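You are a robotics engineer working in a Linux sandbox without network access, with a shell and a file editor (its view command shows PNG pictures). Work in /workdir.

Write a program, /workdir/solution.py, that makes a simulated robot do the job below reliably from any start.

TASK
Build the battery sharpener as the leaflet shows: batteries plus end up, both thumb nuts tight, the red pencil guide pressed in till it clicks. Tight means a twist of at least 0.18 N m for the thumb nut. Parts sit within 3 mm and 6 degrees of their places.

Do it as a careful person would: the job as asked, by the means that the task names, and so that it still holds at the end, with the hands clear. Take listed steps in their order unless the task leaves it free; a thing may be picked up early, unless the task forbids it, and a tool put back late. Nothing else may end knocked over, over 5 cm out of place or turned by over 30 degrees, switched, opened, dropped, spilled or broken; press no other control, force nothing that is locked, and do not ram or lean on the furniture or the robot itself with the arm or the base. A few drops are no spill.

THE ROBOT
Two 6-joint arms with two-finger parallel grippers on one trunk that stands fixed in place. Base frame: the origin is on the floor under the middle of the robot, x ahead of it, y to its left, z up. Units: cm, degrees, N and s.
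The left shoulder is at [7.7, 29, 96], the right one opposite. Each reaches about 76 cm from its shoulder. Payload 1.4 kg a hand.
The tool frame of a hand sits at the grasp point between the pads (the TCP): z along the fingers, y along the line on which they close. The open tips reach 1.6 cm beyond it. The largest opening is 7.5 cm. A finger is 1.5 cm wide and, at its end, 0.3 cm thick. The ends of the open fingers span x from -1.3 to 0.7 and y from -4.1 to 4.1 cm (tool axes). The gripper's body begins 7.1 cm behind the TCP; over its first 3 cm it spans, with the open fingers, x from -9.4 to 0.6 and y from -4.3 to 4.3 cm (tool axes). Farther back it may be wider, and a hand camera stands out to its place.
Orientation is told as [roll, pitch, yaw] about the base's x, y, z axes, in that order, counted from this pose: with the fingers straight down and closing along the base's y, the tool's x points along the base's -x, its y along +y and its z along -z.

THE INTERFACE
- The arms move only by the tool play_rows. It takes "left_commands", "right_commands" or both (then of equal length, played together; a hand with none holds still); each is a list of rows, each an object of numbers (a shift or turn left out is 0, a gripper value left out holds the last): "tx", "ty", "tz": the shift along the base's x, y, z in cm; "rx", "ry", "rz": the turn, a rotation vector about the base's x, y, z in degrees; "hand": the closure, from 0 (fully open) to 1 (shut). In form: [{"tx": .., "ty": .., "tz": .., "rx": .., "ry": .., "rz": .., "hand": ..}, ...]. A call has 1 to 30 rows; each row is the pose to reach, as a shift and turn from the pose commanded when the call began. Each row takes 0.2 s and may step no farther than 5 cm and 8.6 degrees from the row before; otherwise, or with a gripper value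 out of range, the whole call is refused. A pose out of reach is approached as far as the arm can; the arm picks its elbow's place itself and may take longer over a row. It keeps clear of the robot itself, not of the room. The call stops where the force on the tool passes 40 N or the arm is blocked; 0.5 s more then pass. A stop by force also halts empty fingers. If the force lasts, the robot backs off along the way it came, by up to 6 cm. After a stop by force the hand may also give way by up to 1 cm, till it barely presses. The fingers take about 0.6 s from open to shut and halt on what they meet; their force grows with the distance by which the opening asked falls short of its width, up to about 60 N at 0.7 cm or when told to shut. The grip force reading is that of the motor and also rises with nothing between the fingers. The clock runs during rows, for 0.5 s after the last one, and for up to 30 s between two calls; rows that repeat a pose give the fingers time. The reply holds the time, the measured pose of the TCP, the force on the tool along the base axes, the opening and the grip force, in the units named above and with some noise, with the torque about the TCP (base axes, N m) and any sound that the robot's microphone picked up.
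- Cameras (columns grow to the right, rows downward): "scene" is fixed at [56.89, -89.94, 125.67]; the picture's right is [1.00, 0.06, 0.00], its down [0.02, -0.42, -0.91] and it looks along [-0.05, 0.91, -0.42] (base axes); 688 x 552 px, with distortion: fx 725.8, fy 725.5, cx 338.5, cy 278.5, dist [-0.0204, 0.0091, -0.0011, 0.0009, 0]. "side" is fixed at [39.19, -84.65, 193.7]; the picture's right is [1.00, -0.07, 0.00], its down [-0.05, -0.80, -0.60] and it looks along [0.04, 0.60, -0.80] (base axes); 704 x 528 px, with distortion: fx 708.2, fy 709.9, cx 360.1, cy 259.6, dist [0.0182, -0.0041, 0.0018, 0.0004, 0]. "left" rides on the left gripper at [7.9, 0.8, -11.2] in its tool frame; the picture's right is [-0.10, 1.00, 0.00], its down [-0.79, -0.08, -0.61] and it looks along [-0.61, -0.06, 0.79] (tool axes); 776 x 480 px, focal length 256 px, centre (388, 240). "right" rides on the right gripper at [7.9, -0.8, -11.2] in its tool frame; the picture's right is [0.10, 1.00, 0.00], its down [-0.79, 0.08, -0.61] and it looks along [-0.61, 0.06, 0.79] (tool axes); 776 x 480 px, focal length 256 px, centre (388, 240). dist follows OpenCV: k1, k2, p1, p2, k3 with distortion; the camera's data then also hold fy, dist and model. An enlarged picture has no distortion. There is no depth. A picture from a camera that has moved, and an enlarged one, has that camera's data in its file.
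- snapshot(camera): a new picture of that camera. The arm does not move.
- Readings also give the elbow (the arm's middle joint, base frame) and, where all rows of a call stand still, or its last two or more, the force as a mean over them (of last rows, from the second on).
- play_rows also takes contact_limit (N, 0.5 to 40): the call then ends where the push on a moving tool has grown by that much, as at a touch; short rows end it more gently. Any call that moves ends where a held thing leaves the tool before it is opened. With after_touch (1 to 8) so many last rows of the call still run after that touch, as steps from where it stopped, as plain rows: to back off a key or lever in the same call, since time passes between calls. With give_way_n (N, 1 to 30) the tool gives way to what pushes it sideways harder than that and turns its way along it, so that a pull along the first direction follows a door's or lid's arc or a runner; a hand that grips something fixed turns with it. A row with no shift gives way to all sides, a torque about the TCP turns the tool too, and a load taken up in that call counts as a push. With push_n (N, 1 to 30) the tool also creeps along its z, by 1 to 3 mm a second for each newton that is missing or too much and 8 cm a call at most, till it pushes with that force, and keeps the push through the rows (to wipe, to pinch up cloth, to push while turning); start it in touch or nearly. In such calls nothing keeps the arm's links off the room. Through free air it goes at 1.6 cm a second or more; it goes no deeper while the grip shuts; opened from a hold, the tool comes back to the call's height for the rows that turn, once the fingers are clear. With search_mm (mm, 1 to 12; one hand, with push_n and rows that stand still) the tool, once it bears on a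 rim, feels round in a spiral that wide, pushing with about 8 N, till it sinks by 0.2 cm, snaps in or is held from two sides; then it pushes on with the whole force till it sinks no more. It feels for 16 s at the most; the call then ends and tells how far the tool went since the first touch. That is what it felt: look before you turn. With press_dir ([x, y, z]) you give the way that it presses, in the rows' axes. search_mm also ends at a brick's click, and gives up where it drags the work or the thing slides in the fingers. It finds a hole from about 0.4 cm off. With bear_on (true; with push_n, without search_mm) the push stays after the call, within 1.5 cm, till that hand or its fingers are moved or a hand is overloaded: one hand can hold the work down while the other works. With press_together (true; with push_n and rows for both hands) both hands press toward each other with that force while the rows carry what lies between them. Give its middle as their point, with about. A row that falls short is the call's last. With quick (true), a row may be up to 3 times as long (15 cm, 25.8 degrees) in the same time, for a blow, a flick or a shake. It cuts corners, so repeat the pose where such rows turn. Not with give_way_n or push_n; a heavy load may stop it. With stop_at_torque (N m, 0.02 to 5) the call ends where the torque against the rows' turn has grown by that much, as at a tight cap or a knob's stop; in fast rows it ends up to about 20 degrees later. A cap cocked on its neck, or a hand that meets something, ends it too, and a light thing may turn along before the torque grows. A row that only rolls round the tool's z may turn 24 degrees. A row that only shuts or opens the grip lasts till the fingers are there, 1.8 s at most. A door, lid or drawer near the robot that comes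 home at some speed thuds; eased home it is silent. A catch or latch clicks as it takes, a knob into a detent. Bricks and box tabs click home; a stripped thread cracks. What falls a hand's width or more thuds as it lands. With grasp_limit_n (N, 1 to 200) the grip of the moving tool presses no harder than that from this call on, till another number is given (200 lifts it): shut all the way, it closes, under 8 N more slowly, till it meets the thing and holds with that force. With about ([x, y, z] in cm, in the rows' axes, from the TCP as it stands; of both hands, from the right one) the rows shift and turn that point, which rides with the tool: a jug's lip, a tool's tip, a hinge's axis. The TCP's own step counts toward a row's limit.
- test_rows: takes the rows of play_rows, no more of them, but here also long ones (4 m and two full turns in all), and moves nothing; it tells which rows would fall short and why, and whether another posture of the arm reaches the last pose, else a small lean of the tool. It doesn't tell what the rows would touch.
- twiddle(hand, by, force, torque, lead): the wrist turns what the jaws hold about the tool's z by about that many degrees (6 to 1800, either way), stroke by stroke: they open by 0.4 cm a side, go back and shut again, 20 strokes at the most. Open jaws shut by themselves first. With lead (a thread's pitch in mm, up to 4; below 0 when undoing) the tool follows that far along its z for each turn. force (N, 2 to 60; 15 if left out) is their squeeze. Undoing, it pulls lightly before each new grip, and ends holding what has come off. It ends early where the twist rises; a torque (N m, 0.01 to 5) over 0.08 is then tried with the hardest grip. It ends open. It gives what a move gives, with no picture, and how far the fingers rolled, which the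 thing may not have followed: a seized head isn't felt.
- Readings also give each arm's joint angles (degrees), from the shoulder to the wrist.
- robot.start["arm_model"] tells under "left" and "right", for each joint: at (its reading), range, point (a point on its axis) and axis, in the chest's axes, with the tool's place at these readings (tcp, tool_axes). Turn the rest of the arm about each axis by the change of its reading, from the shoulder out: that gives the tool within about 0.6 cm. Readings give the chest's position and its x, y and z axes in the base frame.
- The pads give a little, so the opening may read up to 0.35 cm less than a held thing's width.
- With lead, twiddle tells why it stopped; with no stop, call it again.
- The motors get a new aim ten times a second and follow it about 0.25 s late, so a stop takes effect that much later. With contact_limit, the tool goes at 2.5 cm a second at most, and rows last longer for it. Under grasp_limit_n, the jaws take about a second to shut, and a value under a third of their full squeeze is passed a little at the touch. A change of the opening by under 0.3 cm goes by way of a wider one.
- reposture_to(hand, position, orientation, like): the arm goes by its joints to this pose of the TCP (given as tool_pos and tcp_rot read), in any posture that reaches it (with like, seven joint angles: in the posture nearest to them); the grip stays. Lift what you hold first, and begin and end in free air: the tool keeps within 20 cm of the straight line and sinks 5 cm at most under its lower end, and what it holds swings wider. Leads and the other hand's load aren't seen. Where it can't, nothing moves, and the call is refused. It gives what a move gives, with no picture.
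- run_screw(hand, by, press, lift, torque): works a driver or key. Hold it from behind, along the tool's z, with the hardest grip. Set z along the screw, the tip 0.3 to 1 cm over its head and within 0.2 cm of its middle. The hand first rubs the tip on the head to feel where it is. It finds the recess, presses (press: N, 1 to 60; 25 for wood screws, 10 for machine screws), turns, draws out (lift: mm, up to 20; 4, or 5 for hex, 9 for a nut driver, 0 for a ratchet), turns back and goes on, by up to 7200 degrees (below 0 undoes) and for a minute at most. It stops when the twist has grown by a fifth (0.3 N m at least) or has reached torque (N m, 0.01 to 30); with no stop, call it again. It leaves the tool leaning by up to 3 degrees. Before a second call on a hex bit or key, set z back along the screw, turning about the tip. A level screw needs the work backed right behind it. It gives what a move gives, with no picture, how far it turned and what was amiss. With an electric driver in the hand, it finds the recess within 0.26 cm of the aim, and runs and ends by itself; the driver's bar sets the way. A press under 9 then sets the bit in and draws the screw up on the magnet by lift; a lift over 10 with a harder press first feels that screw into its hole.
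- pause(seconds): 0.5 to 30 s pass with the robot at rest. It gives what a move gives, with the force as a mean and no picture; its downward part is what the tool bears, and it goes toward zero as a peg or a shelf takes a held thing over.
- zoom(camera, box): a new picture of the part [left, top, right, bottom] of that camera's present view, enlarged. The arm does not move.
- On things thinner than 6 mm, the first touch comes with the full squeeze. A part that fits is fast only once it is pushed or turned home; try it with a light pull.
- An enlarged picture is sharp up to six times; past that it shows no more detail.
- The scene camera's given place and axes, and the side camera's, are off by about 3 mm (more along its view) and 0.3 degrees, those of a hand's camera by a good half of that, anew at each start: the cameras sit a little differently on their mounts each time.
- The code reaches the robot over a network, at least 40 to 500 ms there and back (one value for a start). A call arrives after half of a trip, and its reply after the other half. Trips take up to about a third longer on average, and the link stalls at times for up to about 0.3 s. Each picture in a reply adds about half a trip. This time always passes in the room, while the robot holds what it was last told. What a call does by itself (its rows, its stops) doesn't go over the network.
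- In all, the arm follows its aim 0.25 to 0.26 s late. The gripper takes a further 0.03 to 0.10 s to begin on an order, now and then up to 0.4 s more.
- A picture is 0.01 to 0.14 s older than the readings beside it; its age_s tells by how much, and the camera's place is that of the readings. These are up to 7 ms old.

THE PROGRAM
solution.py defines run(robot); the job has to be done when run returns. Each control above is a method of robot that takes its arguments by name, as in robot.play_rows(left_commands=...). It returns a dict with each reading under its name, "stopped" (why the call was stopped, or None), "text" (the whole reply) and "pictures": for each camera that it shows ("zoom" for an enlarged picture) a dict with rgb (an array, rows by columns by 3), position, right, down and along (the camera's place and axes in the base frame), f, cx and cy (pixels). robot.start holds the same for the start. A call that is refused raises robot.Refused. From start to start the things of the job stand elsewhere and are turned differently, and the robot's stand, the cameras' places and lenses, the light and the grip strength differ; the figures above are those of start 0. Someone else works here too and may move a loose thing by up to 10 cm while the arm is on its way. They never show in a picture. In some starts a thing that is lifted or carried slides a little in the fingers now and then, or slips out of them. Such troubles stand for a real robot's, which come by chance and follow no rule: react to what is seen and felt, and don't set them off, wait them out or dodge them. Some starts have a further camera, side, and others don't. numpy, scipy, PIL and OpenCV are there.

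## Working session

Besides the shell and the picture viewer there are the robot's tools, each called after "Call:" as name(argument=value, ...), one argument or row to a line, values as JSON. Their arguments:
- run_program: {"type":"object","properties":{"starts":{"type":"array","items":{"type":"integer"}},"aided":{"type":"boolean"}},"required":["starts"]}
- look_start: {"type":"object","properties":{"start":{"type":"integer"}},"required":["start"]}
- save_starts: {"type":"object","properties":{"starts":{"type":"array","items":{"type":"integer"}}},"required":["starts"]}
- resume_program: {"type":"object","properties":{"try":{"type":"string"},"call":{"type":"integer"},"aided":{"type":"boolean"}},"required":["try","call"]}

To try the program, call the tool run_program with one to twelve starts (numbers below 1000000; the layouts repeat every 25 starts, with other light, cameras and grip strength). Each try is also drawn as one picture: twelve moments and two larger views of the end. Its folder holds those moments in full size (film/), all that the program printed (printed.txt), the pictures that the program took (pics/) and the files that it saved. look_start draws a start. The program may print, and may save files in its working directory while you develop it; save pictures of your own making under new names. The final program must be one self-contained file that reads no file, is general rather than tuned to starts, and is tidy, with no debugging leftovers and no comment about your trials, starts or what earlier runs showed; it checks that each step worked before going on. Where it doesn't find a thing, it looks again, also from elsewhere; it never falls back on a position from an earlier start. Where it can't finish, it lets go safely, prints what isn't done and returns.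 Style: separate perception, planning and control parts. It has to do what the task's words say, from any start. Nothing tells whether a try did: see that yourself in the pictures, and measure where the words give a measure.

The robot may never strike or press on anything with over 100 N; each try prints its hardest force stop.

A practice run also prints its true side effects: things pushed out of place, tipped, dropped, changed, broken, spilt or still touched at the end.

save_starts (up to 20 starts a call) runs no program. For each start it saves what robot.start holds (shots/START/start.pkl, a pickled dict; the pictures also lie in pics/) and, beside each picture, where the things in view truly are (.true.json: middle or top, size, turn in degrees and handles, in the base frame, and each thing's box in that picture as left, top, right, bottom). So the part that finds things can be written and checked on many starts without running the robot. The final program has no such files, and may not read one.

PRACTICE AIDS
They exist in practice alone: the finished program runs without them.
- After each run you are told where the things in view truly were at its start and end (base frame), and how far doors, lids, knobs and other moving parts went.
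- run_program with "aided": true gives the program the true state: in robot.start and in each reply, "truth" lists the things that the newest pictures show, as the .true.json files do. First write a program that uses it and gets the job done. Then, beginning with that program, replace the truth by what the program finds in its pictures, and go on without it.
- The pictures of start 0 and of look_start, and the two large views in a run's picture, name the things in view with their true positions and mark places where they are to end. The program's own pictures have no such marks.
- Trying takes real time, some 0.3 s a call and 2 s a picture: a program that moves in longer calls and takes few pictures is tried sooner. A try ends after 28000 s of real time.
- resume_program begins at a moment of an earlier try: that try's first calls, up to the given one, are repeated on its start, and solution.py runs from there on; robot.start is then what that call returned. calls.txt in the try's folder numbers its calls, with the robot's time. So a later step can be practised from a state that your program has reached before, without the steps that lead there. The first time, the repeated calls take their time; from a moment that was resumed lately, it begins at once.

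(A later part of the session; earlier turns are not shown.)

```bash
cd /workdir; cat src/h_job.py
```

```text
from g_hand import *
# ======================================================================================
# Control: taking parts up and fitting them
# ======================================================================================

STANDING = (1.0, 1.0, 0.4, 0.008, 0.008, 0.1)  # how far a thing on the table may seem off its known pose
GRIPPED = (0.25, 0.12, 0.25, 0.012, 0.06, 0.02)  # and a held one, in the tool's axes
SEATED = (0.06, 0.06, 0.15, 0.012, 0.012, 0.01)  # and a fitted one, on the base
FITTED = (0.1, 0.1, 0.3, 0.03, 0.03, 0.03)  # and one that has just been let go there
FIRST_SEEN = (0.5, 0.5, 0.4, 0.02, 0.02, 0.03)  # and the base, to a hand that has just come
ANCHORED = (0.3, 0.3, 0.3, 0.004, 0.004, 0.02)  # and to one that has seen it from there before
IN_HOLE = (0.08, 0.08, 0.3, 0.003, 0.003, 0.003)  # and a rod, in its hole in the hood
GOOD_SIGHT = 0.42
SEATED_WITHIN = 0.45
# Twists on a nut (N m); those that are read include about 0.05 of joint friction.
SNUG, TIGHT_READ, TIGHT_STOP = 0.13, 0.28, 0.26
THREAD_DEGREES = 3600
TRIES = 5


def alignment(part, target, turned):
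    """The move that brings a part onto the target; a round part keeps its own turn."""
    if turned:
        return target @ part.inverse()
    return Pose().moved(np.r_[target.p - part.p, np.cross(part.R[:, 2], target.R[:, 2])], part.p)


class Builder:
    def __init__(self, robot):
        self.robot, self.world = robot, World()
        self.hands = [Hand(robot, side, self.world) for side in ("left", "right")]
        self.scout = Scout(robot, self.world, self.hands)
        self.anchor = None

    def make_way_for(self, hand):
        for other in self.hands:
            if other is not hand:
                other.park()

    # ---- looking closely

    def check_standing(self, hand, thing, radius):
        """The pose in which the hand's camera sees a thing that stands on the table."""
        view = hand.look(np.vstack([thing.corners + shift for shift in radius * np.r_[np.eye(3)[:2], -np.eye(3)[:2]]]))
        seen = sight([view], [thing], self.world.bodies([thing]), STANDING, radius)
        log("standing", thing.kind, "q", seen.quality, seen.count, "shift", seen.pose.p - thing.pose.p, "lean", seen.pose.lean, show("stand " + thing.kind, view, [thing.at(seen.pose)], self.world.bodies([thing])))  # dev
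        if seen.quality < GOOD_SIGHT:
            raise Setback(f"the {thing.kind} isn't where it was", thing)
        self.world.stand(thing, seen.pose)
        return seen.pose

    def check_held(self, hand, thing, view, radius=0.0):
        """Measures how the thing lies in the hand."""
        body = hand.held.at(hand.pose @ hand.held.pose)
        others = self.world.bodies(self.world.group(thing))
        seen = sight([view], [body], others, information_of(GRIPPED, hand.pose.R), radius)
        held = hand.pose.inverse() @ seen.pose
        log("held", thing.kind, "q", seen.quality, seen.count, "change", hand.held.pose.twist_to(held) * [1, 1, 1, 57, 57, 57], "pinch", held((*GRIPS[thing.kind].axes[0], 1.5)), show("held " + thing.kind, view, [body.at(seen.pose)], others))  # dev
        if seen.quality < GOOD_SIGHT - 0.1:
            raise Setback(f"the {thing.kind} isn't in the hand")
        hand.held = body.at(held)
        return seen.pose

    def held_corners(self, hand):
        return hand.pose(hand.held.corners)

    # ---- taking up and setting down

    def pick(self, plan, thing):
        hand, kind = plan.hand, thing.kind
        grasp = thing.pose @ plan.grasp
        self.make_way_for(hand)
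        hand.open(open_width(kind))
        over = grasp.lifted(approach_height(kind))
        hand.travel(plan_vantage(self.world, hand, thing, over))
        was, pose = thing.pose, self.check_standing(hand, thing, 1.2)
        grasp = alignment(was, pose, kind in TURNED_PARTS) @ grasp
        hand.travel(grasp.lifted(approach_height(kind)))
        hand.reach(grasp, contact_limit=GENTLE)
        if unseen_share(self.world, hand, grasp, thing) < 0.4:
            was, pose = pose, self.check_standing(hand, thing, 0.3)
            grasp = alignment(was, pose, kind in TURNED_PARTS) @ grasp
            hand.move(hand.aimed.shifted(grasp.p - hand.pose.p), rest=1, contact_limit=GENTLE)
        self.close_on(hand, thing, pose)
        hand.move(grasp.lifted(lift_height(kind)), step=0.5, rest=1)
        if unseen_share(self.world, hand, grasp, thing) < 0.4:
            self.check_held(hand, thing, hand.look(self.held_corners(hand)), 0.5)

    def close_on(self, hand, thing, pose):
        """Grips a thing that is at this pose between the fingers."""
        hand.shut(GRIPS[thing.kind].force)
        if not hand.spans(thing.kind):
            self.let_go(hand, thing, approach_height(thing.kind))
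            raise Setback(f"the grip on the {thing.kind} missed", thing)
        hand.held = Body(thing.kind, hand.pose.inverse() @ pose)

    def carried_to(self, hand, plan, height):
        """The tool's pose with the held thing upright, this high over the plan's goal."""
        tool = (plan.goal @ plan.grasp).lifted(height)
        return alignment(tool @ hand.held.pose, plan.goal.lifted(height), hand.held.kind in TURNED_PARTS) @ tool

    def let_go(self, hand, thing, rise):
        hand.open(open_width(thing.kind, 0.5))
        hand.move(hand.aimed.lifted(rise), step=0.8)

    def lower_and_let_go(self, hand, thing, depth):
        hand.move(hand.aimed.lifted(-depth - max(0, hand.aimed.p[2] - hand.pose.p[2])), step=0.25, rest=1, contact_limit=GENTLE)
        self.world.stand(thing, hand.pose @ hand.held.pose)
        self.let_go(hand, thing, approach_height(thing.kind))

    def set_down(self, plan, thing):
        hand, height = plan.hand, lift_height(thing.kind)
        hand.travel(self.carried_to(hand, plan, height), thing)
        part = self.check_held(hand, thing, hand.look(self.held_corners(hand)), 0.5)
        hand.move(alignment(part, plan.goal.lifted(height - 0.8), thing.kind in TURNED_PARTS) @ hand.aimed)
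        self.lower_and_let_go(hand, thing, height - 0.6)
        self.check_standing(hand, thing, 0.8)

    def put_back(self, plan, thing):
        """Empties the hand after a setback: the thing goes back to where it stood, else to a free spot."""
        world, hand = self.world, plan.hand
        spots = free_spots(world, thing, [thing.pose.yaw], lambda spot: np.linalg.norm(spot.p - thing.pose.p))
        for spot in itertools.chain([thing.pose], itertools.islice(spots, 3)):
            if hand.held is None:
                return
            part = hand.pose @ hand.held.pose
            if hand.opening < GRIPS[thing.kind].radius:
                world.lose(thing, part)
                return self.let_go(hand, thing, 2)
            with contextlib.suppress(Setback):
                if thing.kind in STEP_OF and np.abs(world.base.pose.inverse()(part.p)[:2] / (10, 5)).max() < 1:
                    rise = world.table + max(s.seat[2] + s.gates[0] for s in STEPS if s.kind == thing.kind) + 1 - part.p[2]
                    hand.sink(hand.aimed, -max(rise, 0), 24, contact_limit=GENTLE)
                self.set_down(plan._replace(goal=spot), thing)
        if hand.held:
            self.lower_and_let_go(hand, thing, (hand.pose @ hand.held.pose).p[2] - world.table)

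    def carry(self, plan, thing, deliver):
        """Takes a thing up and has it delivered; the hand is empty afterwards, whatever happens."""
        try:
            self.pick(plan, thing)
            deliver(plan, thing)
        except Setback as setback:
            log("SETBACK", setback)  # dev
            plan.hand.bad_poses.append(plan.hand.pose)
            setback.suspect = setback.suspect or thing
            self.put_back(plan, thing)
            raise

    # ---- fitting

    def check_seat(self, hand, thing, step):
        """Where the held thing and its seat are, as one picture of each shows them."""
        world = self.world
        base, held = world.base, hand.held.at(hand.pose @ hand.held.pose)
        world.put(base, self.anchor or base.pose)
        frame = world.frame
        wide = hand.look(np.vstack([frame[0].corners, held.corners]))
        close = hand.look(np.vstack([held.corners, base.pose(np.add(step.seat, UP * (step.gates[0] - 1.5)))]))
        part = self.check_held(hand, thing, close, 0.5)
        others = [*world.bodies([*frame, thing]), held.at(part)]
        afar = self.scout.views_from_afar(held.at(part), base.corners) if thing.kind == "hood" else []  # it hides the base
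        seen = sight([wide, close, *afar], frame, others, ANCHORED if self.anchor else FIRST_SEEN, 0.8)
        log("frame q", seen.quality, seen.count, "shift", frame[0].pose.twist_to(seen.pose) * [1, 1, 1, 57, 57, 57], show("seat", wide, [b.at(seen.pose @ frame[0].pose.inverse() @ b.pose) for b in frame], others))  # dev
        if seen.quality < GOOD_SIGHT - 0.1:
            raise Setback("the base isn't where it was", base)
        world.put(base, seen.pose @ frame[0].pose.inverse() @ base.pose)
        seat = base.pose @ Pose(step.seat)
        for mate in world.fitted_as(step.mate):
            rest = [*world.bodies([mate, thing]), held.at(part)]
            guide = sight([close, wide], [mate], rest, SEATED) if mate not in frame[:1] else seen
            if guide.quality > GOOD_SIGHT:
                entry = seat(UP * step.gates[0])
                shift = (guide.pose @ (base.pose @ Pose(STEP_OF[mate.kind].seat, base.pose.R.T @ mate.pose.R)).inverse())(entry) - entry
                seat = seat.shifted(shift * (1, 1, 0))
                log("mate q", guide.quality, guide.count, "shift", shift, show("mate", close, [mate.at(guide.pose)], rest))  # dev
        off = seat.inverse() @ part  # dev
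        log("OFF", off.p, "lean", off.lean, "yaw", off.yaw)  # dev
        return part, seat

    def line_up(self, hand, thing, step, height):
        """Brings the held thing over its seat; tells how high over it the thing then is."""
        turned = thing.kind in TURNED_PARTS
        probes = np.array([(x - step.seat[0], y, thing.height - 1.6) for x, y in RODS] if turned else [(0, 0, 0)])
        for gain in (1.0, 0.7, 0.5, 0.5, 0.0):
            part, seat = self.check_seat(hand, thing, step)
            off = seat.inverse() @ part
            miss = np.linalg.norm((off(probes) - probes)[:, :2], axis=1).max()
            if not gain or (miss < 0.1 and abs(off.p[2] - height) < 0.25 and off.lean < 1.0):
                return off.p[2]
            better = alignment(part, seat @ Pose(UP * height), turned) @ hand.aimed
            hand.settle(hand.aimed.moved(hand.aimed.twist_to(better) * (gain if miss < 0.3 else 1.0)))

    def feel_round(self, hand, thing):
        """Dabs the held thing down at spots and turns round the present one; tells whether it sank in."""
        pivot, level = (hand.pose @ hand.held.pose)((*GRIPS[thing.kind].axes[0], 0)), hand.pose.p[2]
        start = hand.aimed.lifted(hand.pressing)
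        turning = 0.5 if thing.kind in TURNED_PARTS else plan_rocking(self.world, hand, thing, pivot, 15)
        for dab in range(1, 13):
            twist = np.r_[0.08 * np.sqrt(dab - 1) * direction(137.5 * dab) - 0.3 * UP, UP * np.radians(turning) * np.sin(dab)]
            spot, free = start.moved(twist, pivot), hand.aimed.lifted(start.p[2] + 0.35 - hand.aimed.p[2])
            hand.sink(spot, 0.3, 16, (0.17, 0.45)[dab % 2], 2.0, pivot, [free, *hand.line(free, spot.lifted(0.6), 1.0), spot.lifted(0.3)],
                      contact_limit=GENTLE)
            if hand.pose.p[2] < level - 0.25:
                log("DAB", dab)  # dev
                return True
        return False

    def height_over_seat(self, hand, thing, step):
        part, seat = self.check_seat(hand, thing, step)
        return (seat.inverse() @ part).p[2]

    def work_down(self, hand, thing, step, height, target, pace):
        """Lowers the held thing from this height over its seat to the target, feeling round where it bears on something.

        Tells how high the thing then is.
        """
        for _ in range(4):
            if height < target + 0.3:
                break
            depth = height - target + 0.1 - hand.pressing
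            hand.sink(hand.aimed, depth, int(np.clip(6 + depth / pace, 10, 30)), contact_limit=GENTLE)
            height = self.height_over_seat(hand, thing, step)
            if height > target + 0.3 and (hand.stopped or hand.pressing > 0.15):
                log("STUCK", 1, height)  # dev
                sank = self.feel_round(hand, thing)
                height = self.height_over_seat(hand, thing, step)
                if not sank:
                    break
        return height

    def pass_gates(self, plan, thing, step):
        """Lines the held thing up and takes it down to where it is let go; tells how far short of that it stays."""
        hand = plan.hand
        self.anchor = None
        height = self.line_up(hand, thing, step, step.gates[0] + 0.4)
        self.anchor = self.world.base.pose
        for gate in step.gates:
            if height > gate + 1.2:
                height = self.work_down(hand, thing, step, height, gate + 0.5, 0.3)
            if thing.kind == "hood" and gate < step.gates[0] and height < gate + 1.2:
                height = self.line_up(hand, thing, step, gate + 0.4)
            target = max(gate - 0.7, plan.drop)
            height = self.work_down(hand, thing, step, height, target, 0.08)
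            if height > target + 0.3:
                return height - plan.drop
        return self.work_down(hand, thing, step, height, plan.drop, 0.25) - plan.drop

    def lead_in(self, plan, thing, step):
        hand = plan.hand
        for _ in range(3):
            short = self.pass_gates(plan, thing, step)
            if short < (0.6 if thing.kind == "hood" else 0.3):
                return
            log("STUCK", 9, short)  # dev
            self.draw_up(hand, step.gates[0] + 0.7 - plan.drop - short + hand.pressing)
        raise Setback(f"the {thing.kind} doesn't go in")

    def draw_up(self, hand, rise):
        hand.sink(hand.aimed, -rise, int(np.clip(4 * rise, 8, 30)), contact_limit=GENTLE)
        hand.settle(hand.aimed)

    def release(self, plan, thing, step):
        """Lets go of a thing on its seat."""
        hand, world = plan.hand, self.world
        part, seat = hand.pose @ hand.held.pose, world.base.pose @ Pose(step.seat)
        thing.pose = seat if thing.kind in TURNED_PARTS else alignment(part, seat, False) @ part
        world.fitted.append(thing)
        if thing.kind in ("thumb nut", "pencil guide"):
            thing.pose = thing.pose.lifted(plan.drop)
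        if thing.kind == "thumb nut":
            hand.swing(thing.pose.p, -np.clip(wrap(yaw_and_tilt(hand.aimed)[0] - plan_strokes(world, hand, thing)[2]), 0, 60))
        self.let_go(hand, thing, max(approach_height(thing.kind), step.gates[0] + 1 - plan.drop - GRIPS[thing.kind].floor))

    def check_fitted(self, hand, thing):
        """How far over its place on the base a thing is seen, once it has been let go."""
        world = self.world
        frame = [body for body in world.frame if body is not thing] or [world.base]
        for attempt in range(2):
            wide, close = hand.look(np.vstack([frame[0].corners, thing.corners])), hand.look(thing.corners)
            under = sight([wide], frame, world.bodies(frame), FIRST_SEEN, 0.8)
            if under.quality > GOOD_SIGHT:
                world.put(world.base, under.pose @ frame[0].pose.inverse() @ world.base.pose)
            seen = max((sight([close], [thing.at(thing.pose.lifted(rise))], world.bodies([thing]), FITTED, 0.3)
                        for rise in (0, 0.7, 1.5)), key=lambda one: one.quality)
            log("AFTER", thing.kind, under.quality, seen.quality, seen.count, seen.pose.p - thing.pose.p, show("after", close, [thing.at(seen.pose)], world.bodies([thing])))  # dev
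            rise = seen.pose.p[2] - thing.pose.p[2]
            if seen.quality > GOOD_SIGHT and (rise < SEATED_WITHIN or attempt):
                return rise
            if not attempt:
                hand.travel(plan_vantage(world, hand, thing, hand.aimed.lifted(2)))
        raise Setback(f"the {thing.kind} isn't seen in its place", thing)

    def insert(self, plan, thing):
        hand, world = plan.hand, self.world
        step, origin = STEPS[len(world.fitted)], thing.pose
        hand.travel(self.carried_to(hand, plan, step.gates[0] + 1.5), thing)
        hand.settle((self.carried_to(hand, plan, step.gates[0] + 0.9) @ hand.pose.inverse()) @ hand.aimed)
        for tries_left in (2, 1, 0):
            self.lead_in(plan, thing, step)
            held, grip = hand.held, hand.pose
            self.release(plan, thing, step)
            rise = self.check_fitted(hand, thing)
            if rise < SEATED_WITHIN or thing.kind in ("hood", "thumb nut", "pencil guide"):
                return world.stand(world.base, world.base.pose)
            if tries_left:
                part = thing.pose.lifted(rise)
                grasp = alignment(grip @ held.pose, part, thing.kind in TURNED_PARTS) @ grip
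                hand.open(open_width(thing.kind, 0.5))
                hand.travel(grasp.lifted(approach_height(thing.kind)))
                hand.reach(grasp, contact_limit=GENTLE)
                self.close_on(hand, thing, part)
                world.fitted.pop().pose = origin
                self.draw_up(hand, step.gates[0] + 0.7 - rise)
        raise Setback(f"the {thing.kind} doesn't stay on its seat", thing)

    def rod_shortfall(self, hand, hood):
        """By how much, at worst, the rods stand less far out of the hood than they do when it lies flush."""
        world, view = self.world, hand.look(hood.corners)
        seen = sight([view], [hood], world.bodies([hood, world.base]), FIRST_SEEN, 1.0)
        if seen.quality < GOOD_SIGHT:
            raise Setback("the hood isn't where it was", world.base)
        world.stand(world.base, seen.pose @ hood.pose.inverse() @ world.base.pose)
        shortfalls = []
        for rod in RODS:
            flush = seen.pose @ Pose((*rod, hood.shape.solids[1].z1))
            tip = max((sight([view], [Body("rod's tip", flush.lifted(-short))], [hood.at(seen.pose)], IN_HOLE)
                       for short in (0, 0.3)), key=lambda one: one.quality)
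            plain = tip.quality > GOOD_SIGHT and tip.count > 20
            shortfalls.append(flush.p[2] - tip.pose.p[2] if plain else 0.2 * seen.pose.lean)
            log("BED", plain, tip.quality, tip.count, shortfalls[-1], "lean", seen.pose.lean, show("bed", view, [hood.at(seen.pose), Body("rod's tip", tip.pose)]))  # dev
        return max(shortfalls), seen.pose

    def bed_down(self):
        """Works the hood past the shoulders of the rods, if it has come to rest on them."""
        hood = self.world.fitted[-1]
        plan = plan_regrasp(self.world, self.hands, hood)
        if plan.grasp is None:
            raise Setback("no hand can reach the hood", self.world.base)
        hand = plan.hand
        self.make_way_for(hand)
        hand.open(open_width(hood.kind))
        for sway in (0.3, 0.45, 0.25, 0.5, 0.35):
            hand.travel((hood.pose @ plan.grasp).lifted(5.5))
            shortfall, pose = self.rod_shortfall(hand, hood)
            if shortfall < 0.19:
                return
            hand.reach(upright(pose.p, pose.yaw) @ plan.grasp, contact_limit=GENTLE)
            hand.shut(GRIPS[hood.kind].force)
            raised = hand.aimed.lifted(0.6)
            hand.sink(raised, 1.1, 30, sway, 1.0, pose((*GRIPS[hood.kind].axes[0], 0)), [raised] * 2)
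            hand.move(hand.pose)
            self.let_go(hand, hood, approach_height(hood.kind))
        raise Setback("the hood doesn't lie flush")

    def centre_on(self, hand, thing, grasp):
        """Looks at a fitted round thing, and brings the tool to this pose relative to it."""
        view = hand.look(thing.corners)
        seen = sight([view], [thing], self.world.bodies([thing]), (0.3, 0.3, 0.3, 0.01, 0.01, 0.1), 0.6)
        log("centre", seen.quality, seen.pose.p - thing.pose.p, show("centre", view, [thing.at(seen.pose)]))  # dev
        if seen.quality < GOOD_SIGHT:
            raise Setback(f"the {thing.kind} isn't where it was", thing)
        thing.pose = upright(seen.pose.p, seen.pose.yaw)
        hand.move((upright(seen.pose.p) @ grasp @ hand.pose.inverse()) @ hand.aimed, step=0.4, rest=1, contact_limit=GENTLE)

    def take_nut(self, hand, nut):
        """Brings the open hand over a nut on its rod; tells the grasp at which a stroke begins and the stroke's degrees."""
        tilt, first, last = plan_strokes(self.world, hand, nut)
        log("strokes", tilt, first, last)  # dev
        if first - last < 30:
            raise Setback("no room to turn the nut")
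        grasp = grasp_on(nut.kind, (0, 0), first, tilt)
        hand.open(open_width(nut.kind))
        hand.travel((upright(nut.pose.p) @ grasp).lifted(2.5))
        self.centre_on(hand, nut, grasp.lifted(1.0))
        return grasp, first - last

    def twist_nut(self, hand, nut, degrees):
        """Turns the gripped nut slowly while bearing down, so that the base stays; tells whether it took the full twist."""
        hand.move(hand.aimed.lifted(-1.2), step=0.3, rest=1)
        angles = np.cumsum([0.7] * 8 + [2.5] * 22)
        arc = [hand.aimed.moved(np.radians([0, 0, 0, 0, 0, -angle]), nut.pose.p) for angle in angles[angles < degrees]]
        hand.play(arc, stop_at_torque=TIGHT_STOP)
        tight, twist = "torque" in (hand.stopped or "") or hand.torque[2] > TIGHT_READ, hand.torque[2]
        log("TWIST", tight, twist, hand.stopped)  # dev
        hand.move(hand.pose)
        return tight, twist

    def screw_down(self, hand, nut, snug=False):
        """Runs a nut down its thread stroke by stroke, and tightens it; tells how many strokes that took."""
        grasp, stroke = self.take_nut(hand, nut)
        tries = 6
        for count in range(1, int(THREAD_DEGREES / stroke) + tries):
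            self.centre_on(hand, nut, grasp)
            if np.linalg.norm((hand.aimed.p - hand.pose.p)[:2]) > 0.7:
                raise Setback("the hand doesn't get to the nut", nut)
            hand.shut(60 if snug else GRIPS[nut.kind].force)
            if not hand.spans(nut.kind):
                raise Setback("the grip on the nut missed", nut)
            if snug:
                tight, twist = self.twist_nut(hand, nut, stroke)
                if tight:
                    self.let_go(hand, nut, 3)
                    return count
                snug, tries = twist > SNUG, tries - 1
            else:
                snug = not hand.swing(nut.pose.p, -stroke, sink=0.04, stop_at_torque=0.15) or hand.torque[2] > SNUG
            hand.open(open_width(nut.kind))
            hand.swing(nut.pose.p, wrap(yaw_and_tilt(grasp)[0] - yaw_and_tilt(hand.aimed)[0]))
            if tries <= 0 and snug:
                break
        raise Setback("the nut doesn't get tight")

    def tighten(self, nut, snug=False):
        hand = nut_hand(self.world, self.hands, nut)
        self.make_way_for(hand)
        return self.screw_down(hand, nut, snug)

    def go_over_nuts(self):
        """Tries the nuts in turn till both are tight at once: either may have drawn the hood down from under the other."""
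        strokes = []
        for nut in 3 * self.world.fitted_as("thumb nut"):
            strokes.append(self.tighten(nut, snug=True))
            if strokes[-2:] == [1, 1]:
                return
        raise Setback("the nuts don't stay tight")

    def press_home(self):
        """Presses on the pencil guide with the shut fingertips till it clicks, and then firmly."""
        world, guide = self.world, self.world.fitted[-1]
        hand, tips = plan_press(world, self.hands, guide)
        self.make_way_for(hand)
        hand.open(0.0)
        hand.travel((upright(guide.pose.p) @ tips).lifted(2.5))
        for most in (3.0, 3.6):
            self.centre_on(hand, guide, tips.lifted(1.0))
            self.centre_on(hand, guide, tips.lifted(0.3))
            hand.hang, clicks = hand.pose.p[2] - hand.aimed.p[2], hand.clicks
            while hand.move(hand.aimed.lifted(-0.5), step=0.2, rest=2) and hand.pressing < (1.4 if hand.clicks > clicks else most):
                if hand.pose.p[2] < guide.pose.p[2]:
                    break
            hand.move(hand.pose.lifted(2.5))
            guide.pose = world.base.pose @ Pose(STEPS[-1].seat)
            log("CLICK", hand.clicks - clicks)  # dev
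            if self.check_fitted(hand, guide) < (SEATED_WITHIN if hand.clicks > clicks else 0.12):
                return
        raise Setback("the pencil guide doesn't click in", guide)

    # ---- the whole job

    def fit_next(self):
        world = self.world
        step = STEPS[len(world.fitted)]
        if not world.loose(step.kind):
            raise Setback(f"the {step.kind} can't be found")
        move = None if world.fitted_as("motor") else plan_base_move(world, self.hands, 25 if world.fitted_as("cutter head") else 3)
        if move:
            log("== base to", move.goal.p, move.goal.yaw, move.hand.side, move.cost, yaw_and_tilt(world.base.pose @ move.grasp))  # dev
            self.carry(move, world.base, self.set_down)
        thing = world.loose(step.kind)[0]
        for _ in range(4):
            plan, direct = plan_fitting(world, self.hands, thing, step)
            if plan.grasp is None:
                break
            log("==", step.kind, "direct" if direct else plan.goal.p, plan.hand.side, plan.cost, np.round(yaw_and_tilt(thing.pose @ plan.grasp)), np.round(yaw_and_tilt(plan.goal @ plan.grasp)), plan.drop)  # dev
            self.carry(plan, thing, self.insert if direct else self.set_down)
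            if direct:
                return
        raise Setback(f"no hand can bring the {step.kind} to its place", thing)

    def tasks(self):
        """The job's tasks in their order: what each is, its action, and how many parts are to be on the base before it."""
        yield "find the parts", self.scout.survey, 0
        for count, step in enumerate(STEPS):
            yield f"fit the {step.kind}", self.fit_next, count
            if step.kind == "hood":
                yield "bed the hood down", self.bed_down, count + 1
            if step.kind == "thumb nut":
                yield "tighten that thumb nut", lambda: self.tighten(self.world.fitted[-1]), count + 1
            if step is STEP_OF["thumb nut"]:
                yield "try both thumb nuts", self.go_over_nuts, count + 1
        yield "press the pencil guide in", self.press_home, len(STEPS)

    def withdraw(self):
        """Takes both hands away from the work."""
        for hand in sorted(self.hands, key=lambda hand: hand.pose.p[2]):
            with contextlib.suppress(Setback):
                if hand.closure == 1:
                    hand.open(min(MOST_OPEN, hand.opening + 1))
                if hand.pose.p[2] < self.world.table + 20:
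                    hand.move(hand.pose.lifted(2.5), contact_limit=GENTLE)
                hand.park()
                hand.open(MOST_OPEN)

    def build(self):
        """Works through the tasks, looking round anew after each setback; tells what is left undone, and why."""
        tasks, at, setbacks = list(self.tasks()), 0, Counter()
        while at < len(tasks):
            try:
                log("########", tasks[at][0])  # dev
                tasks[at][1]()
                at += 1
            except Setback as setback:
                log("SETBACK!", setback)  # dev
                setbacks[at] += 1
                self.withdraw()
                if setbacks[at] >= TRIES:
                    return [name for name, _, _ in tasks[at:]], setback
                if at:
                    with contextlib.suppress(Setback):
                        self.scout.look_again(setback.suspect)
                    while tasks[at][2] > len(self.world.fitted):
                        at -= 1
                    at += tasks[at][1] == self.fit_next and tasks[at][2] < len(self.world.fitted)
        self.withdraw()
        return [], None


def run(robot):
    undone, reason = Builder(robot).build()
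    print(f"Stopped, as {reason}. Not done: {'; '.join(undone)}." if undone else "The sharpener is built.")
```

```bash
cd /workdir; cat src/f_plan.py
```

```text
from e_survey import *
# ======================================================================================
# Planning: clearances, routes, grasps and free spots
# ======================================================================================


@functools.lru_cache(None)
def skin(kind):
    """Points on the edges of a shape's boxes and on the walls of its tubes."""
    points = []
    for solid in SHAPES[kind].solids:
        if isinstance(solid, Box):
            for a, b in itertools.combinations(bounds(solid), 2):
                if np.count_nonzero(a != b) == 1:
                    points.append(np.linspace(a, b, 2 + int(np.linalg.norm(a - b) / 0.5)))
        else:
            angles = np.linspace(0, 2 * np.pi, max(6, int(solid.radius * 14)), endpoint=False)
            for z in np.linspace(solid.z0, solid.z1, 2 + int((solid.z1 - solid.z0) / 0.7)):
                points.append(ring_points(solid.radius, angles, z) + (solid.x, solid.y, 0))
    return np.vstack(points)


class Load:
    """Convex pieces that move with the tool."""

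    def __init__(self, pieces):
        self.pieces = [(piece.faces, piece.corners.min(0), piece.corners.max(0)) for piece in pieces]
        self.corners = np.vstack([piece.corners for piece in pieces])
        self.low, self.high = self.corners.min(0), self.corners.max(0)

    @classmethod
    def of(cls, opening, held=None):
        """The gripper, with a body given in the tool's frame."""
        carried = [hull_of(solid).at(held.pose) for solid in held.shape.solids] if held else []
        return cls(finger_pieces(opening) + PALM + carried)


class Room:
    """Things to keep clear of, on a table of the given height."""

    FAR = 3.0

    def __init__(self, bodies, table=-np.inf):
        self.table = table
        self.points = np.vstack([body.pose(skin(body.kind)) for body in bodies])
        solids = [(body.pose, solid) for body in bodies for solid in body.shape.solids]
        self.axes = np.array([pose.R for pose, _ in solids])
        self.middles = np.array([pose((s.x, s.y, (s.z0 + s.z1) / 2)) for pose, s in solids])
        self.halves = np.array([(*half_sizes(s), (s.z1 - s.z0) / 2) for _, s in solids])
        self.round = np.array([isinstance(s, Tube) for _, s in solids])
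        self.spans = np.linalg.norm(self.halves, axis=1)

    @classmethod
    def of(cls, world, without=()):
        return cls(world.bodies(without), world.table)

    def distances(self, points, within=FAR):
        """From each point to the nearest solid."""
        low, high = points.min(0), points.max(0)
        near = np.linalg.norm(self.middles - np.clip(self.middles, low, high), axis=1) < self.spans + within
        if not near.any():
            return np.full(len(points), within)
        local = np.abs((points - self.middles[near, None]) @ self.axes[near])
        tubes = self.round[near]
        local[tubes, :, 0], local[tubes, :, 1] = np.hypot(local[tubes, :, 0], local[tubes, :, 1]), 0
        out = local - self.halves[near, None]
        gaps = np.linalg.norm(np.maximum(out, 0), axis=2) + np.minimum(out.max(2), 0)
        return np.minimum(gaps.min(0), within)

    def clearance(self, tool, load):
        corners = tool(load.corners)
        least = min(corners[:, 2].min() - self.table, self.distances(corners).min())
        points = (self.points - tool.p) @ tool.R
        points = points[((points > load.low - least) & (points < load.high + least)).all(1)]
        for faces, low, high in load.pieces:
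            near = points[((points > low - least) & (points < high + least)).all(1)]
            if len(near):
                least = min(least, (near @ faces[:, :3].T + faces[:, 3]).max(1).min())
        return least

    def arm_clearance(self, chain, joints):
        elbow, wrist, bend = chain.forward(joints)[1][2:5]
        centres = np.vstack([np.linspace(elbow, wrist, 5)[1:], bend])
        return (np.minimum(self.distances(centres, 9.0), centres[:, 2] - self.table) - (4, 4, 4, 5.5, 5.5)).min()


def stance_of(chain, tool):
    """A tool pose as bearing, reach, height, yaw off the bearing, tilt and roll."""
    yaw, pitch, roll = Rotation.from_matrix(tool.R @ FINGERS_DOWN).as_euler("ZYX", degrees=True)
    out = tool.p - chain.foot
    return np.array([heading(out), np.hypot(*out[:2]), tool.p[2], wrap(yaw - heading(out)), -pitch, roll])


def pose_of(chain, stance):
    bearing, reach, height, yaw, tilt, roll = stance
    axes = Rotation.from_euler("ZYX", [bearing + yaw, -tilt, roll], degrees=True).as_matrix()
    return Pose(np.r_[(chain.foot + reach * direction(bearing))[:2], height], axes @ FINGERS_DOWN)


def stance_gap(a, b):
    """Roughly the farthest that a part of the gripper goes between two stances."""
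    d = b - a
    return np.linalg.norm([np.radians(d[0]) * max(a[1], b[1]), d[1], d[2], 0.25 * (d[3] + d[0]), 0.25 * d[4]])


def plan_route(chain, room, load, start, goal):
    """Stances that lead from start to goal clear of the room, or None."""
    a, b = stance_of(chain, start), stance_of(chain, goal)
    ends = [(s, 0.7 * room.clearance(pose, load) - 0.1, chain.joints_for(pose)[1]) for s, pose in ((a, start), (b, goal))]
    least_margin = min(3.0, ends[0][2] - 0.5, ends[1][2] - 0.5)

    def free(route, widening):
        """Whether the route keeps a gap that widens at this rate away from its two ends."""
        stances = np.vstack([np.linspace(first, last, 2 + int(stance_gap(first, last) / 1.2))
                             for first, last in zip(route, route[1:])])
        for stance in [*stances[-2::-4], *stances]:
            tool = pose_of(chain, stance)
            joints, margin = chain.joints_for(tool)
            need = min(2.0, *[spare + widening * stance_gap(end, stance) for end, spare, _ in ends])
            if margin < least_margin or room.clearance(tool, load) < need or room.arm_clearance(chain, joints) < min(need, 0.5):
                return False
        return True

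    def above(stance, height):
        """The stance raised, and drawn in as far as the arm needs."""
        raised = np.r_[stance[:2], max(height, stance[2]), stance[3:]]
        while raised[1] > 30 and chain.joints_for(pose_of(chain, raised))[1] < least_margin + 1:
            raised[1] -= 0.5
        return raised

    def arch(first, last, widening):
        lowest = max(first[2], last[2])
        arches = ([first, above(first, lowest + rise), above(last, lowest + rise), last] for rise in range(0, 28, 3))
        return next((route for route in itertools.chain([[first, last]], arches) if free(route, widening)), None)

    def climb(path, chance):
        """The path with a further step out of a narrow place."""
        steps = path[-1] + (0, -1, 2, 0, 0, 0) + chance.normal(size=(12, 6)) * (2.5, 2, 1.5, 8, 4, 0)
        steps = sorted(steps, key=lambda s: -room.clearance(pose_of(chain, s), load) - 0.1 * s[2])
        return path + list(itertools.islice((step for step in steps if free([path[-1], step], 0.06)), 1))

    route = arch(a, b, 0.2)
    chance = np.random.default_rng(0)
    for _ in range(0 if route else 4):
        out, back = [a], [b]
        for _ in range(7):
            middle = arch(out[-1], back[-1], 0.08)
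            if middle:
                return out[:-1] + middle + back[-2::-1]
            out, back = climb(out, chance), climb(back, chance)
    return route


@functools.lru_cache(None)
def grasp_on(kind, axis, yaw, tilt):
    """The tool's pose in a part's frame that has the axis in the middle of the pads' touching piece."""
    grip, axes = GRIPS[kind], tool_pose((0, 0, 0), yaw, tilt).R
    height = grip.floor - (FINGERS[0][1].corners @ axes[2]).min()
    pad = PAD @ axes.T
    return Pose(np.r_[axis - pad[pad[:, 2] + height < grip.top, :2].mean(0), height], axes)


def open_width(kind, gap=0.9):
    return min(MOST_OPEN, 2 * (GRIPS[kind].radius + gap))


def approach_height(kind):
    """How far above its grasp the fingertips are clear of the gripped piece."""
    grip = GRIPS[kind]
    tops = [s.z1 for s in SHAPES[kind].solids if np.hypot(s.x - grip.axes[0][0], s.y - grip.axes[0][1]) < 1]
    return max(tops) - grip.floor + 1.5


def lift_height(kind):
    """How far a thing is lifted straight up; the motor's pinion stands in a hole."""
    return 3.0 if kind == "motor" else 1.5


def strain(chain, room, load, tool, heights, least=0.35):
    """How awkward it is to move the tool through these heights above a pose; infinite where it can't."""
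    joints, margin = min((chain.joints_for(tool.lifted(height)) for height in (min(heights), max(heights))), key=lambda j: j[1])
    if margin < 2.5:
        return np.inf
    gap = room.arm_clearance(chain, joints)
    for height in heights:
        gap = min(gap, room.clearance(tool.lifted(height), load))
        if gap < least:
            return np.inf
    headroom = chain.joints_for(tool.lifted(max(heights) + 5))[1] > 2.5
    return 4 * max(0, 1.0 - gap) ** 2 + (max(0, 14 - margin) / 6) ** 2 + (stance_of(chain, tool)[3] / 70) ** 2 + (not headroom)


TILTS = (-15, -8, 0, 7, 14, 21, 28, 35, 42, 49, 56, 63, 70)
YAWS = range(-180, 180, 10)
EASY_ELBOW = np.radians(32)  # bent by this much, the arm has 2 cm of reach to spare
RELAY_COST = 3.0  # of setting a thing down and taking it up anew
# A transfer: which hand takes a thing how (in the thing's frame), and where the thing ends.
Transfer = namedtuple("Transfer", "cost hand grasp goal drop")


def seen_share(hand, tool, points, bodies):
    """How many of the points the hand's camera sees past the bodies."""
    view = hand.view_from(tool)
    return np.mean(view.shows(*view.project(points), 15) & ~hidden_from(view.pose.p, points, bodies))


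def grasp_costs(world, hand, thing, pose, step=None):
    """For each (axis, tilt, yaw) of a grasp, what it costs at this pose, with the drop it leaves.

    With a step, the pose is the step's seat; else the thing is taken up or set down there.
    """
    kind, group = thing.kind, world.group(thing)
    room, others = Room.of(world, group), world.bodies(group)
    own = Room([body.at(thing.pose.inverse() @ body.pose) for body in group])
    load = Load.of(open_width(kind, 0.5 if step else 0.9))
    top = max(step.gates[0] + 1.5 if step else 0, approach_height(kind))
    drops = DROPS.get(kind, [0]) if step and step.seat[:2] != POST else [0]
    landmarks = world.frame[0].pose(skin(world.frame[0].kind))
    landmarks = landmarks[landmarks[:, 2] > world.frame[0].pose.p[2] + world.frame[0].shape.solids[0].z1 - 0.1][::5]
    costs = {}
    for axis in GRIPS[kind].axes:
        watched = pose(ring_points(GRIPS[kind].radius, np.arange(6.0), step.gates[-1] if step else 0.5) + (*axis, 0))
        for tilt, yaw in itertools.product(TILTS, YAWS):
            if abs(wrap(pose.yaw + yaw - heading(pose.p - hand.chain.foot))) > 105:
                continue
            grasp = grasp_on(kind, axis, yaw, tilt)
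            tool = pose @ grasp
            if hand.chain.joints_for(tool)[1] < 2.5 or own.clearance(grasp, load) < 0.12:
                continue
            drop = next((d for d in drops[:-1] if room.clearance(tool.lifted(d), load) > 0.45), drops[-1])
            cost = strain(hand.chain, room, load, tool, np.linspace(drop, top, 2 + int(top / 2.5))) + drop
            if cost == np.inf:
                continue
            cost += 3 * (1 - seen_share(hand, tool, watched, others))
            cost += sum(4 * np.exp(-np.sum((tool.twist_to(bad) / (4, 4, 15, 0.3, 0.3, 0.3)) ** 2)) for bad in hand.bad_poses)
            cost += (WEIGHTS.get(kind, 0) * (direction(yaw)[:2] @ axis) / 12) ** 2  # its weight would swivel it in the grip
            if step:
                high = step.gates[0] + 0.5
                cost += 60 * max(0, 0.15 - seen_share(hand, tool.lifted(high), landmarks, [thing.at(pose.lifted(high))]))
            costs[axis, tilt, yaw] = cost, drop
    return costs


def best_transfer(hand, thing, picks, places, goal, fussy):
    """The cheapest pairing of a pick and a place; a round thing may be turned between them."""
    best = Transfer(np.inf, hand, None, None, 0)
    for (axis, tilt, yaw), (pick_cost, _) in picks.items():
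        for place_yaw in [yaw] if thing.kind in TURNED_PARTS else YAWS:
            place_cost, drop = places.get((axis, tilt, place_yaw), (np.inf, 0))
            cost = pick_cost + place_cost + ((tilt - 10) / (15 if fussy else 40)) ** 2
            if cost < best.cost:
                best = Transfer(cost, hand, grasp_on(thing.kind, axis, yaw, tilt), goal @ upright((0, 0, 0), place_yaw - yaw), drop)
    return best


def free_spots(world, thing, yaws, cost_of):
    """Upright poses of the thing with room round them, the cheapest first and no two alike."""
    room, own = Room.of(world, world.group(thing)), Room([thing.at(Pose())])
    outline_points = skin(thing.kind)
    outline_points = outline_points[outline_points[:, 2] < 4.0]
    outline_points = outline_points[::1 + len(outline_points) // 120]
    on_table = np.array([body.pose.p for body in world.standing if body is not thing])
    poses = [upright((x, y, world.table), yaw) for x in np.arange(25, 62, 1.5) for y in np.arange(-42, 43, 1.5) for yaw in yaws]
    taken = []
    for pose in sorted(poses, key=cost_of):
        if any(np.linalg.norm(pose.p - other.p) < 5 and abs(wrap(pose.yaw - other.yaw)) < 15 for other in taken):
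            continue
        points = pose(outline_points)
        if own.distances(pose.inverse()(on_table)).min() > 2 and world.edge_room(points) > 4 and room.distances(points).min() > 2:
            taken.append(pose)
            yield pose


def plan_fitting(world, hands, thing, step):
    """The transfer onto the step's seat or, where that is awkward, the transfer to a spot from which it is easy."""
    seat = world.base.pose @ Pose(step.seat)
    picks = {hand: grasp_costs(world, hand, thing, thing.pose) for hand in hands}
    places = {hand: grasp_costs(world, hand, thing, seat, step) for hand in hands}
    best = min((best_transfer(hand, thing, picks[hand], places[hand], seat, True) for hand in hands), key=lambda t: t.cost)
    fitter = min(hands, key=lambda hand: min([cost + ((key[1] - 10) / 15) ** 2 for key, (cost, _) in places[hand].items()],
                                             default=np.inf) + 0.02 * np.linalg.norm(hand.chain.foot - thing.pose.p))
    ideal = best_transfer(fitter, thing, dict.fromkeys(places[fitter], (0, 0)), places[fitter], seat, True)
    if best.cost < ideal.cost + RELAY_COST or thing not in world.standing:
        return best, True

    def handiness(pose):
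        reach = np.linalg.norm((pose((*GRIPS[thing.kind].axes[0], 0)) - fitter.chain.foot)[:2])
        return abs(reach - 41) + 0.3 * np.linalg.norm(pose.p - thing.pose.p) + 0.05 * abs(wrap(pose.yaw - seat.yaw))

    yaws = seat.yaw + np.array([0, 25, -25, 50, -50]) if thing.kind in TURNED_PARTS else [0]
    best_cost, direct = best.cost, True
    for spot in itertools.islice(free_spots(world, thing, yaws, handiness), 8):
        there = {hand: grasp_costs(world, hand, thing, spot) for hand in hands}
        first = min((best_transfer(hand, thing, picks[hand], there[hand], spot, False) for hand in hands), key=lambda t: t.cost)
        second = min(best_transfer(hand, thing, there[hand], places[hand], seat, True).cost for hand in hands)
        if 0.3 * first.cost + second + RELAY_COST - 1 < best_cost:
            best, best_cost, direct = first, 0.3 * first.cost + second + RELAY_COST - 1, False
            if second < ideal.cost + 1 and first.cost < 5:
                break
    return best, direct


def base_awkwardness(hands, pose):
    """How badly the base stands for the arms, above all for the nearer one."""
    near, far = np.sort([[np.linalg.norm(pose((*xy, 0))[:2] - hand.chain.foot[:2]) for xy in (DRIVE_PIN, *RODS)]
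                         for hand in hands], axis=0)
    return (np.sum(np.maximum(0, abs(near - 40) - 6) ** 2) / 20 + np.sum(np.maximum(0, far - 48) ** 2) / 90
            + (wrap(pose.yaw + 90) / 20) ** 2)


def motor_trouble(world, hands, pose):
    """How hard the motor would be to fit with the base at this pose; it can't be set down on its way."""
    step, costs = STEP_OF["motor"], [50]
    then, seat = world.foreseen(pose, STEPS[:STEPS.index(step)]), pose @ Pose(step.seat)
    for motor, hand in itertools.product(world.loose("motor"), hands):
        picks = {key: (0, 0) for key in grasp_costs(then, hand, motor, motor.pose)}
        costs.append(best_transfer(hand, motor, picks, picks and grasp_costs(then, hand, motor, seat, step), seat, True).cost)
    return max(0, min(costs) - 9)


def plan_base_move(world, hands, gain):
    """A transfer of the base to a place that is handier by this much, or None."""
    base, picks = world.base, {}
    best, bar = None, base_awkwardness(hands, base.pose) + motor_trouble(world, hands, base.pose) - gain

    def cost_of(pose):
        brink = max(0, 9 - world.edge_room(pose(bounds(base.shape.solids[0]))))
        return base_awkwardness(hands, pose) + 0.05 * np.linalg.norm(pose.p - base.pose.p) + 0.1 * brink ** 2

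    for spot in itertools.islice(free_spots(world, base, np.arange(-120, -55, 10), cost_of), 12 if bar > 0 else 0):
        if cost_of(spot) > bar:
            break
        cost = cost_of(spot) + motor_trouble(world, hands, spot)
        if cost < bar:
            picks = picks or {hand: grasp_costs(world, hand, base, base.pose) for hand in hands}
            move = min((best_transfer(hand, base, picks[hand], grasp_costs(world, hand, base, spot), spot, False)
                        for hand in hands), key=lambda t: t.cost)
            if move.cost < 12:
                best, bar = move, cost
    return best


def plan_regrasp(world, hands, thing):
    """A hand and its grasp for a thing that is to stay where it is."""
    costs = {hand: grasp_costs(world, hand, thing, thing.pose) for hand in hands}
    return min((best_transfer(hand, thing, costs[hand], costs[hand], thing.pose, True) for hand in hands),
               key=lambda t: t.cost + 0.1 * np.linalg.norm(t.hand.pose.p - thing.pose.p))


def unseen_share(world, hand, tool, thing):
    points = skin(thing.kind)
    return 1 - seen_share(hand, tool, thing.pose(points[::1 + len(points) // 40]), world.bodies(world.group(thing)))


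def plan_vantage(world, hand, thing, tool):
    """The tool's pose nearest to this one from which the hand's camera sees a thing well."""
    room, load, ahead = Room.of(world), Load.of(hand.opening), direction(yaw_and_tilt(tool)[0])
    poses = [tool.shifted(ahead * far + UP * high) for far in (0, 3, 6, 9) for high in (0, 3, 6)]
    poses = [tool] + [pose for pose in poses[1:] if strain(hand.chain, room, load, pose, [0], 1.0) < np.inf]
    return min(poses, key=lambda pose: max(0.3, unseen_share(world, hand, pose, thing)) + 0.02 * np.linalg.norm(pose.p - tool.p))


def plan_views(world, hand, marks, count, heights, taken):
    """Tool poses at these heights over the table that show the marks between them, in postures unlike those taken."""
    chain, room, load = hand.chain, Room.of(world), Load.of(hand.opening)
    big = [body for body in world.bodies() if body.kind in ("hood", "leaflet", BEAM.kind)]

    def shown_from(tool):
        view = hand.view_from(tool)
        screens = [piece.at(tool, 0.5) for piece in finger_pieces(hand.opening) + PALM[:2]]
        return (view.shows(*view.project(marks), 35) & (np.linalg.norm(marks - view.pose.p, axis=1) < heights[1] + 28)
                & ~hidden_from(view.pose.p, marks, big, screens))

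    def posture(tool):
        return chain.joints_for(tool)[0] * (1, 1, 1, 1, 1, 0.3)

    middle, options = heading(marks.mean(0) - chain.foot), {}
    for stance in np.random.default_rng(len(taken)).uniform((middle - 75, 20, world.table + heights[0], -55, -10, 0),
                                                            (middle + 75, 60, world.table + heights[1], 55, 40, 0), (600, 6)):
        tool = pose_of(chain, stance)
        joints, margin = chain.joints_for(tool)
        over_table = world.edge_room(tool.p[None]) > (-12 if heights[0] > 25 else -2)
        if margin > 9 and over_table and tool.p[0] > 20 and -0.3 < tool.p[1] / chain.foot[1] < 1.6:
            shown = shown_from(tool)
            if shown.mean() > 0.15 and room.clearance(tool.lifted(-1), load) >= Room.FAR and room.arm_clearance(chain, joints) > 2:
                options[tool] = posture(tool), shown
    postures, times, chosen = [posture(tool) for tool in taken], sum(shown_from(tool) for tool in taken), []
    for _ in range(min(count, len(options))):
        chosen.append(max(options, key=lambda tool: (options[tool][1] / (1 + times) ** 2).sum()
                          * np.linalg.norm(postures - options[tool][0], axis=1).min() ** (0.5 if heights[0] > 25 else 2)))
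        postures, times = postures + [options[chosen[-1]][0]], times + options[chosen[-1]][1]
    return sorted(chosen, key=lambda tool: -tool.p[1] / chain.foot[1])


def plan_rocking(world, hand, thing, pivot, most):
    """By how many degrees, up to most, the hand can rock both ways about the upright line through the pivot."""
    room, load = Room.of(world, [thing]), Load.of(hand.opening)
    for degrees in np.linspace(0, most, 7)[1:]:
        for sign in (1, -1):
            tool = hand.pose.moved(np.radians([0, 0, 0, 0, 0, sign * degrees]), pivot)
            if strain(hand.chain, room, load, tool, [0, -0.5], 0.15) == np.inf:
                return degrees - most / 6
    return most


def plan_strokes(world, hand, nut):
    """The tilt, and the first and last yaw, of the longest clockwise stroke on a nut."""
    room, load = Room.of(world, [nut]), Load.of(open_width(nut.kind))
    yaws = round(heading(nut.pose.p - hand.chain.foot)) + np.arange(80, -81, -10)
    strokes = []
    for tilt in TILTS[2:]:
        tools = [upright(nut.pose.p) @ grasp_on(nut.kind, (0, 0), yaw, tilt) for yaw in yaws]
        free = [margin > 7 and joints[2] > EASY_ELBOW and room.clearance(tool, load) > 0.4
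                and room.clearance(tool.lifted(0.6), load) > 0.8
                for tool, (joints, margin) in zip(tools, map(hand.chain.joints_for, tools))]
        runs = [[yaw for yaw, _ in run] for clear, run in itertools.groupby(zip(yaws, free), lambda pair: pair[1]) if clear]
        strokes += [(tilt, run[0], run[-1]) for run in runs]
    return max(strokes, key=lambda stroke: stroke[1] - stroke[2] - 1.5 * abs(stroke[0] - 7), default=(0, 0, 0))


def nut_hand(world, hands, nut):
    """The hand that has the longer and more upright stroke on a nut, or is there already."""
    def merit(hand):
        tilt, first, last = plan_strokes(world, hand, nut)
        return min(first - last, 130) - 2 * abs(tilt - 7) - 0.5 * np.linalg.norm(hand.pose.p - nut.pose.p)

    return max(hands, key=merit)


def plan_press(world, hands, thing):
    """A hand, and its pose relative to an upright thing, with the shut fingertips on the middle of its top."""
    room, load, options = Room.of(world, [thing]), Load.of(0.0), []
    for hand, yaw, tilt in itertools.product(hands, YAWS, (0, 7, 14, 21, 28, 35)):
        tips = tool_pose((0, 0, 0), yaw, tilt)
        tips = tips.shifted(UP * thing.height - tips((0, 0, 1.65)))
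        cost = strain(hand.chain, room, load, upright(thing.pose.p) @ tips, [-0.5, 3]) + ((tilt - 7) / 10) ** 2
        options.append((cost + 0.03 * np.linalg.norm(hand.pose.p - thing.pose.p), hand, tips))
    return min(options, key=lambda option: option[0])[1:]
```

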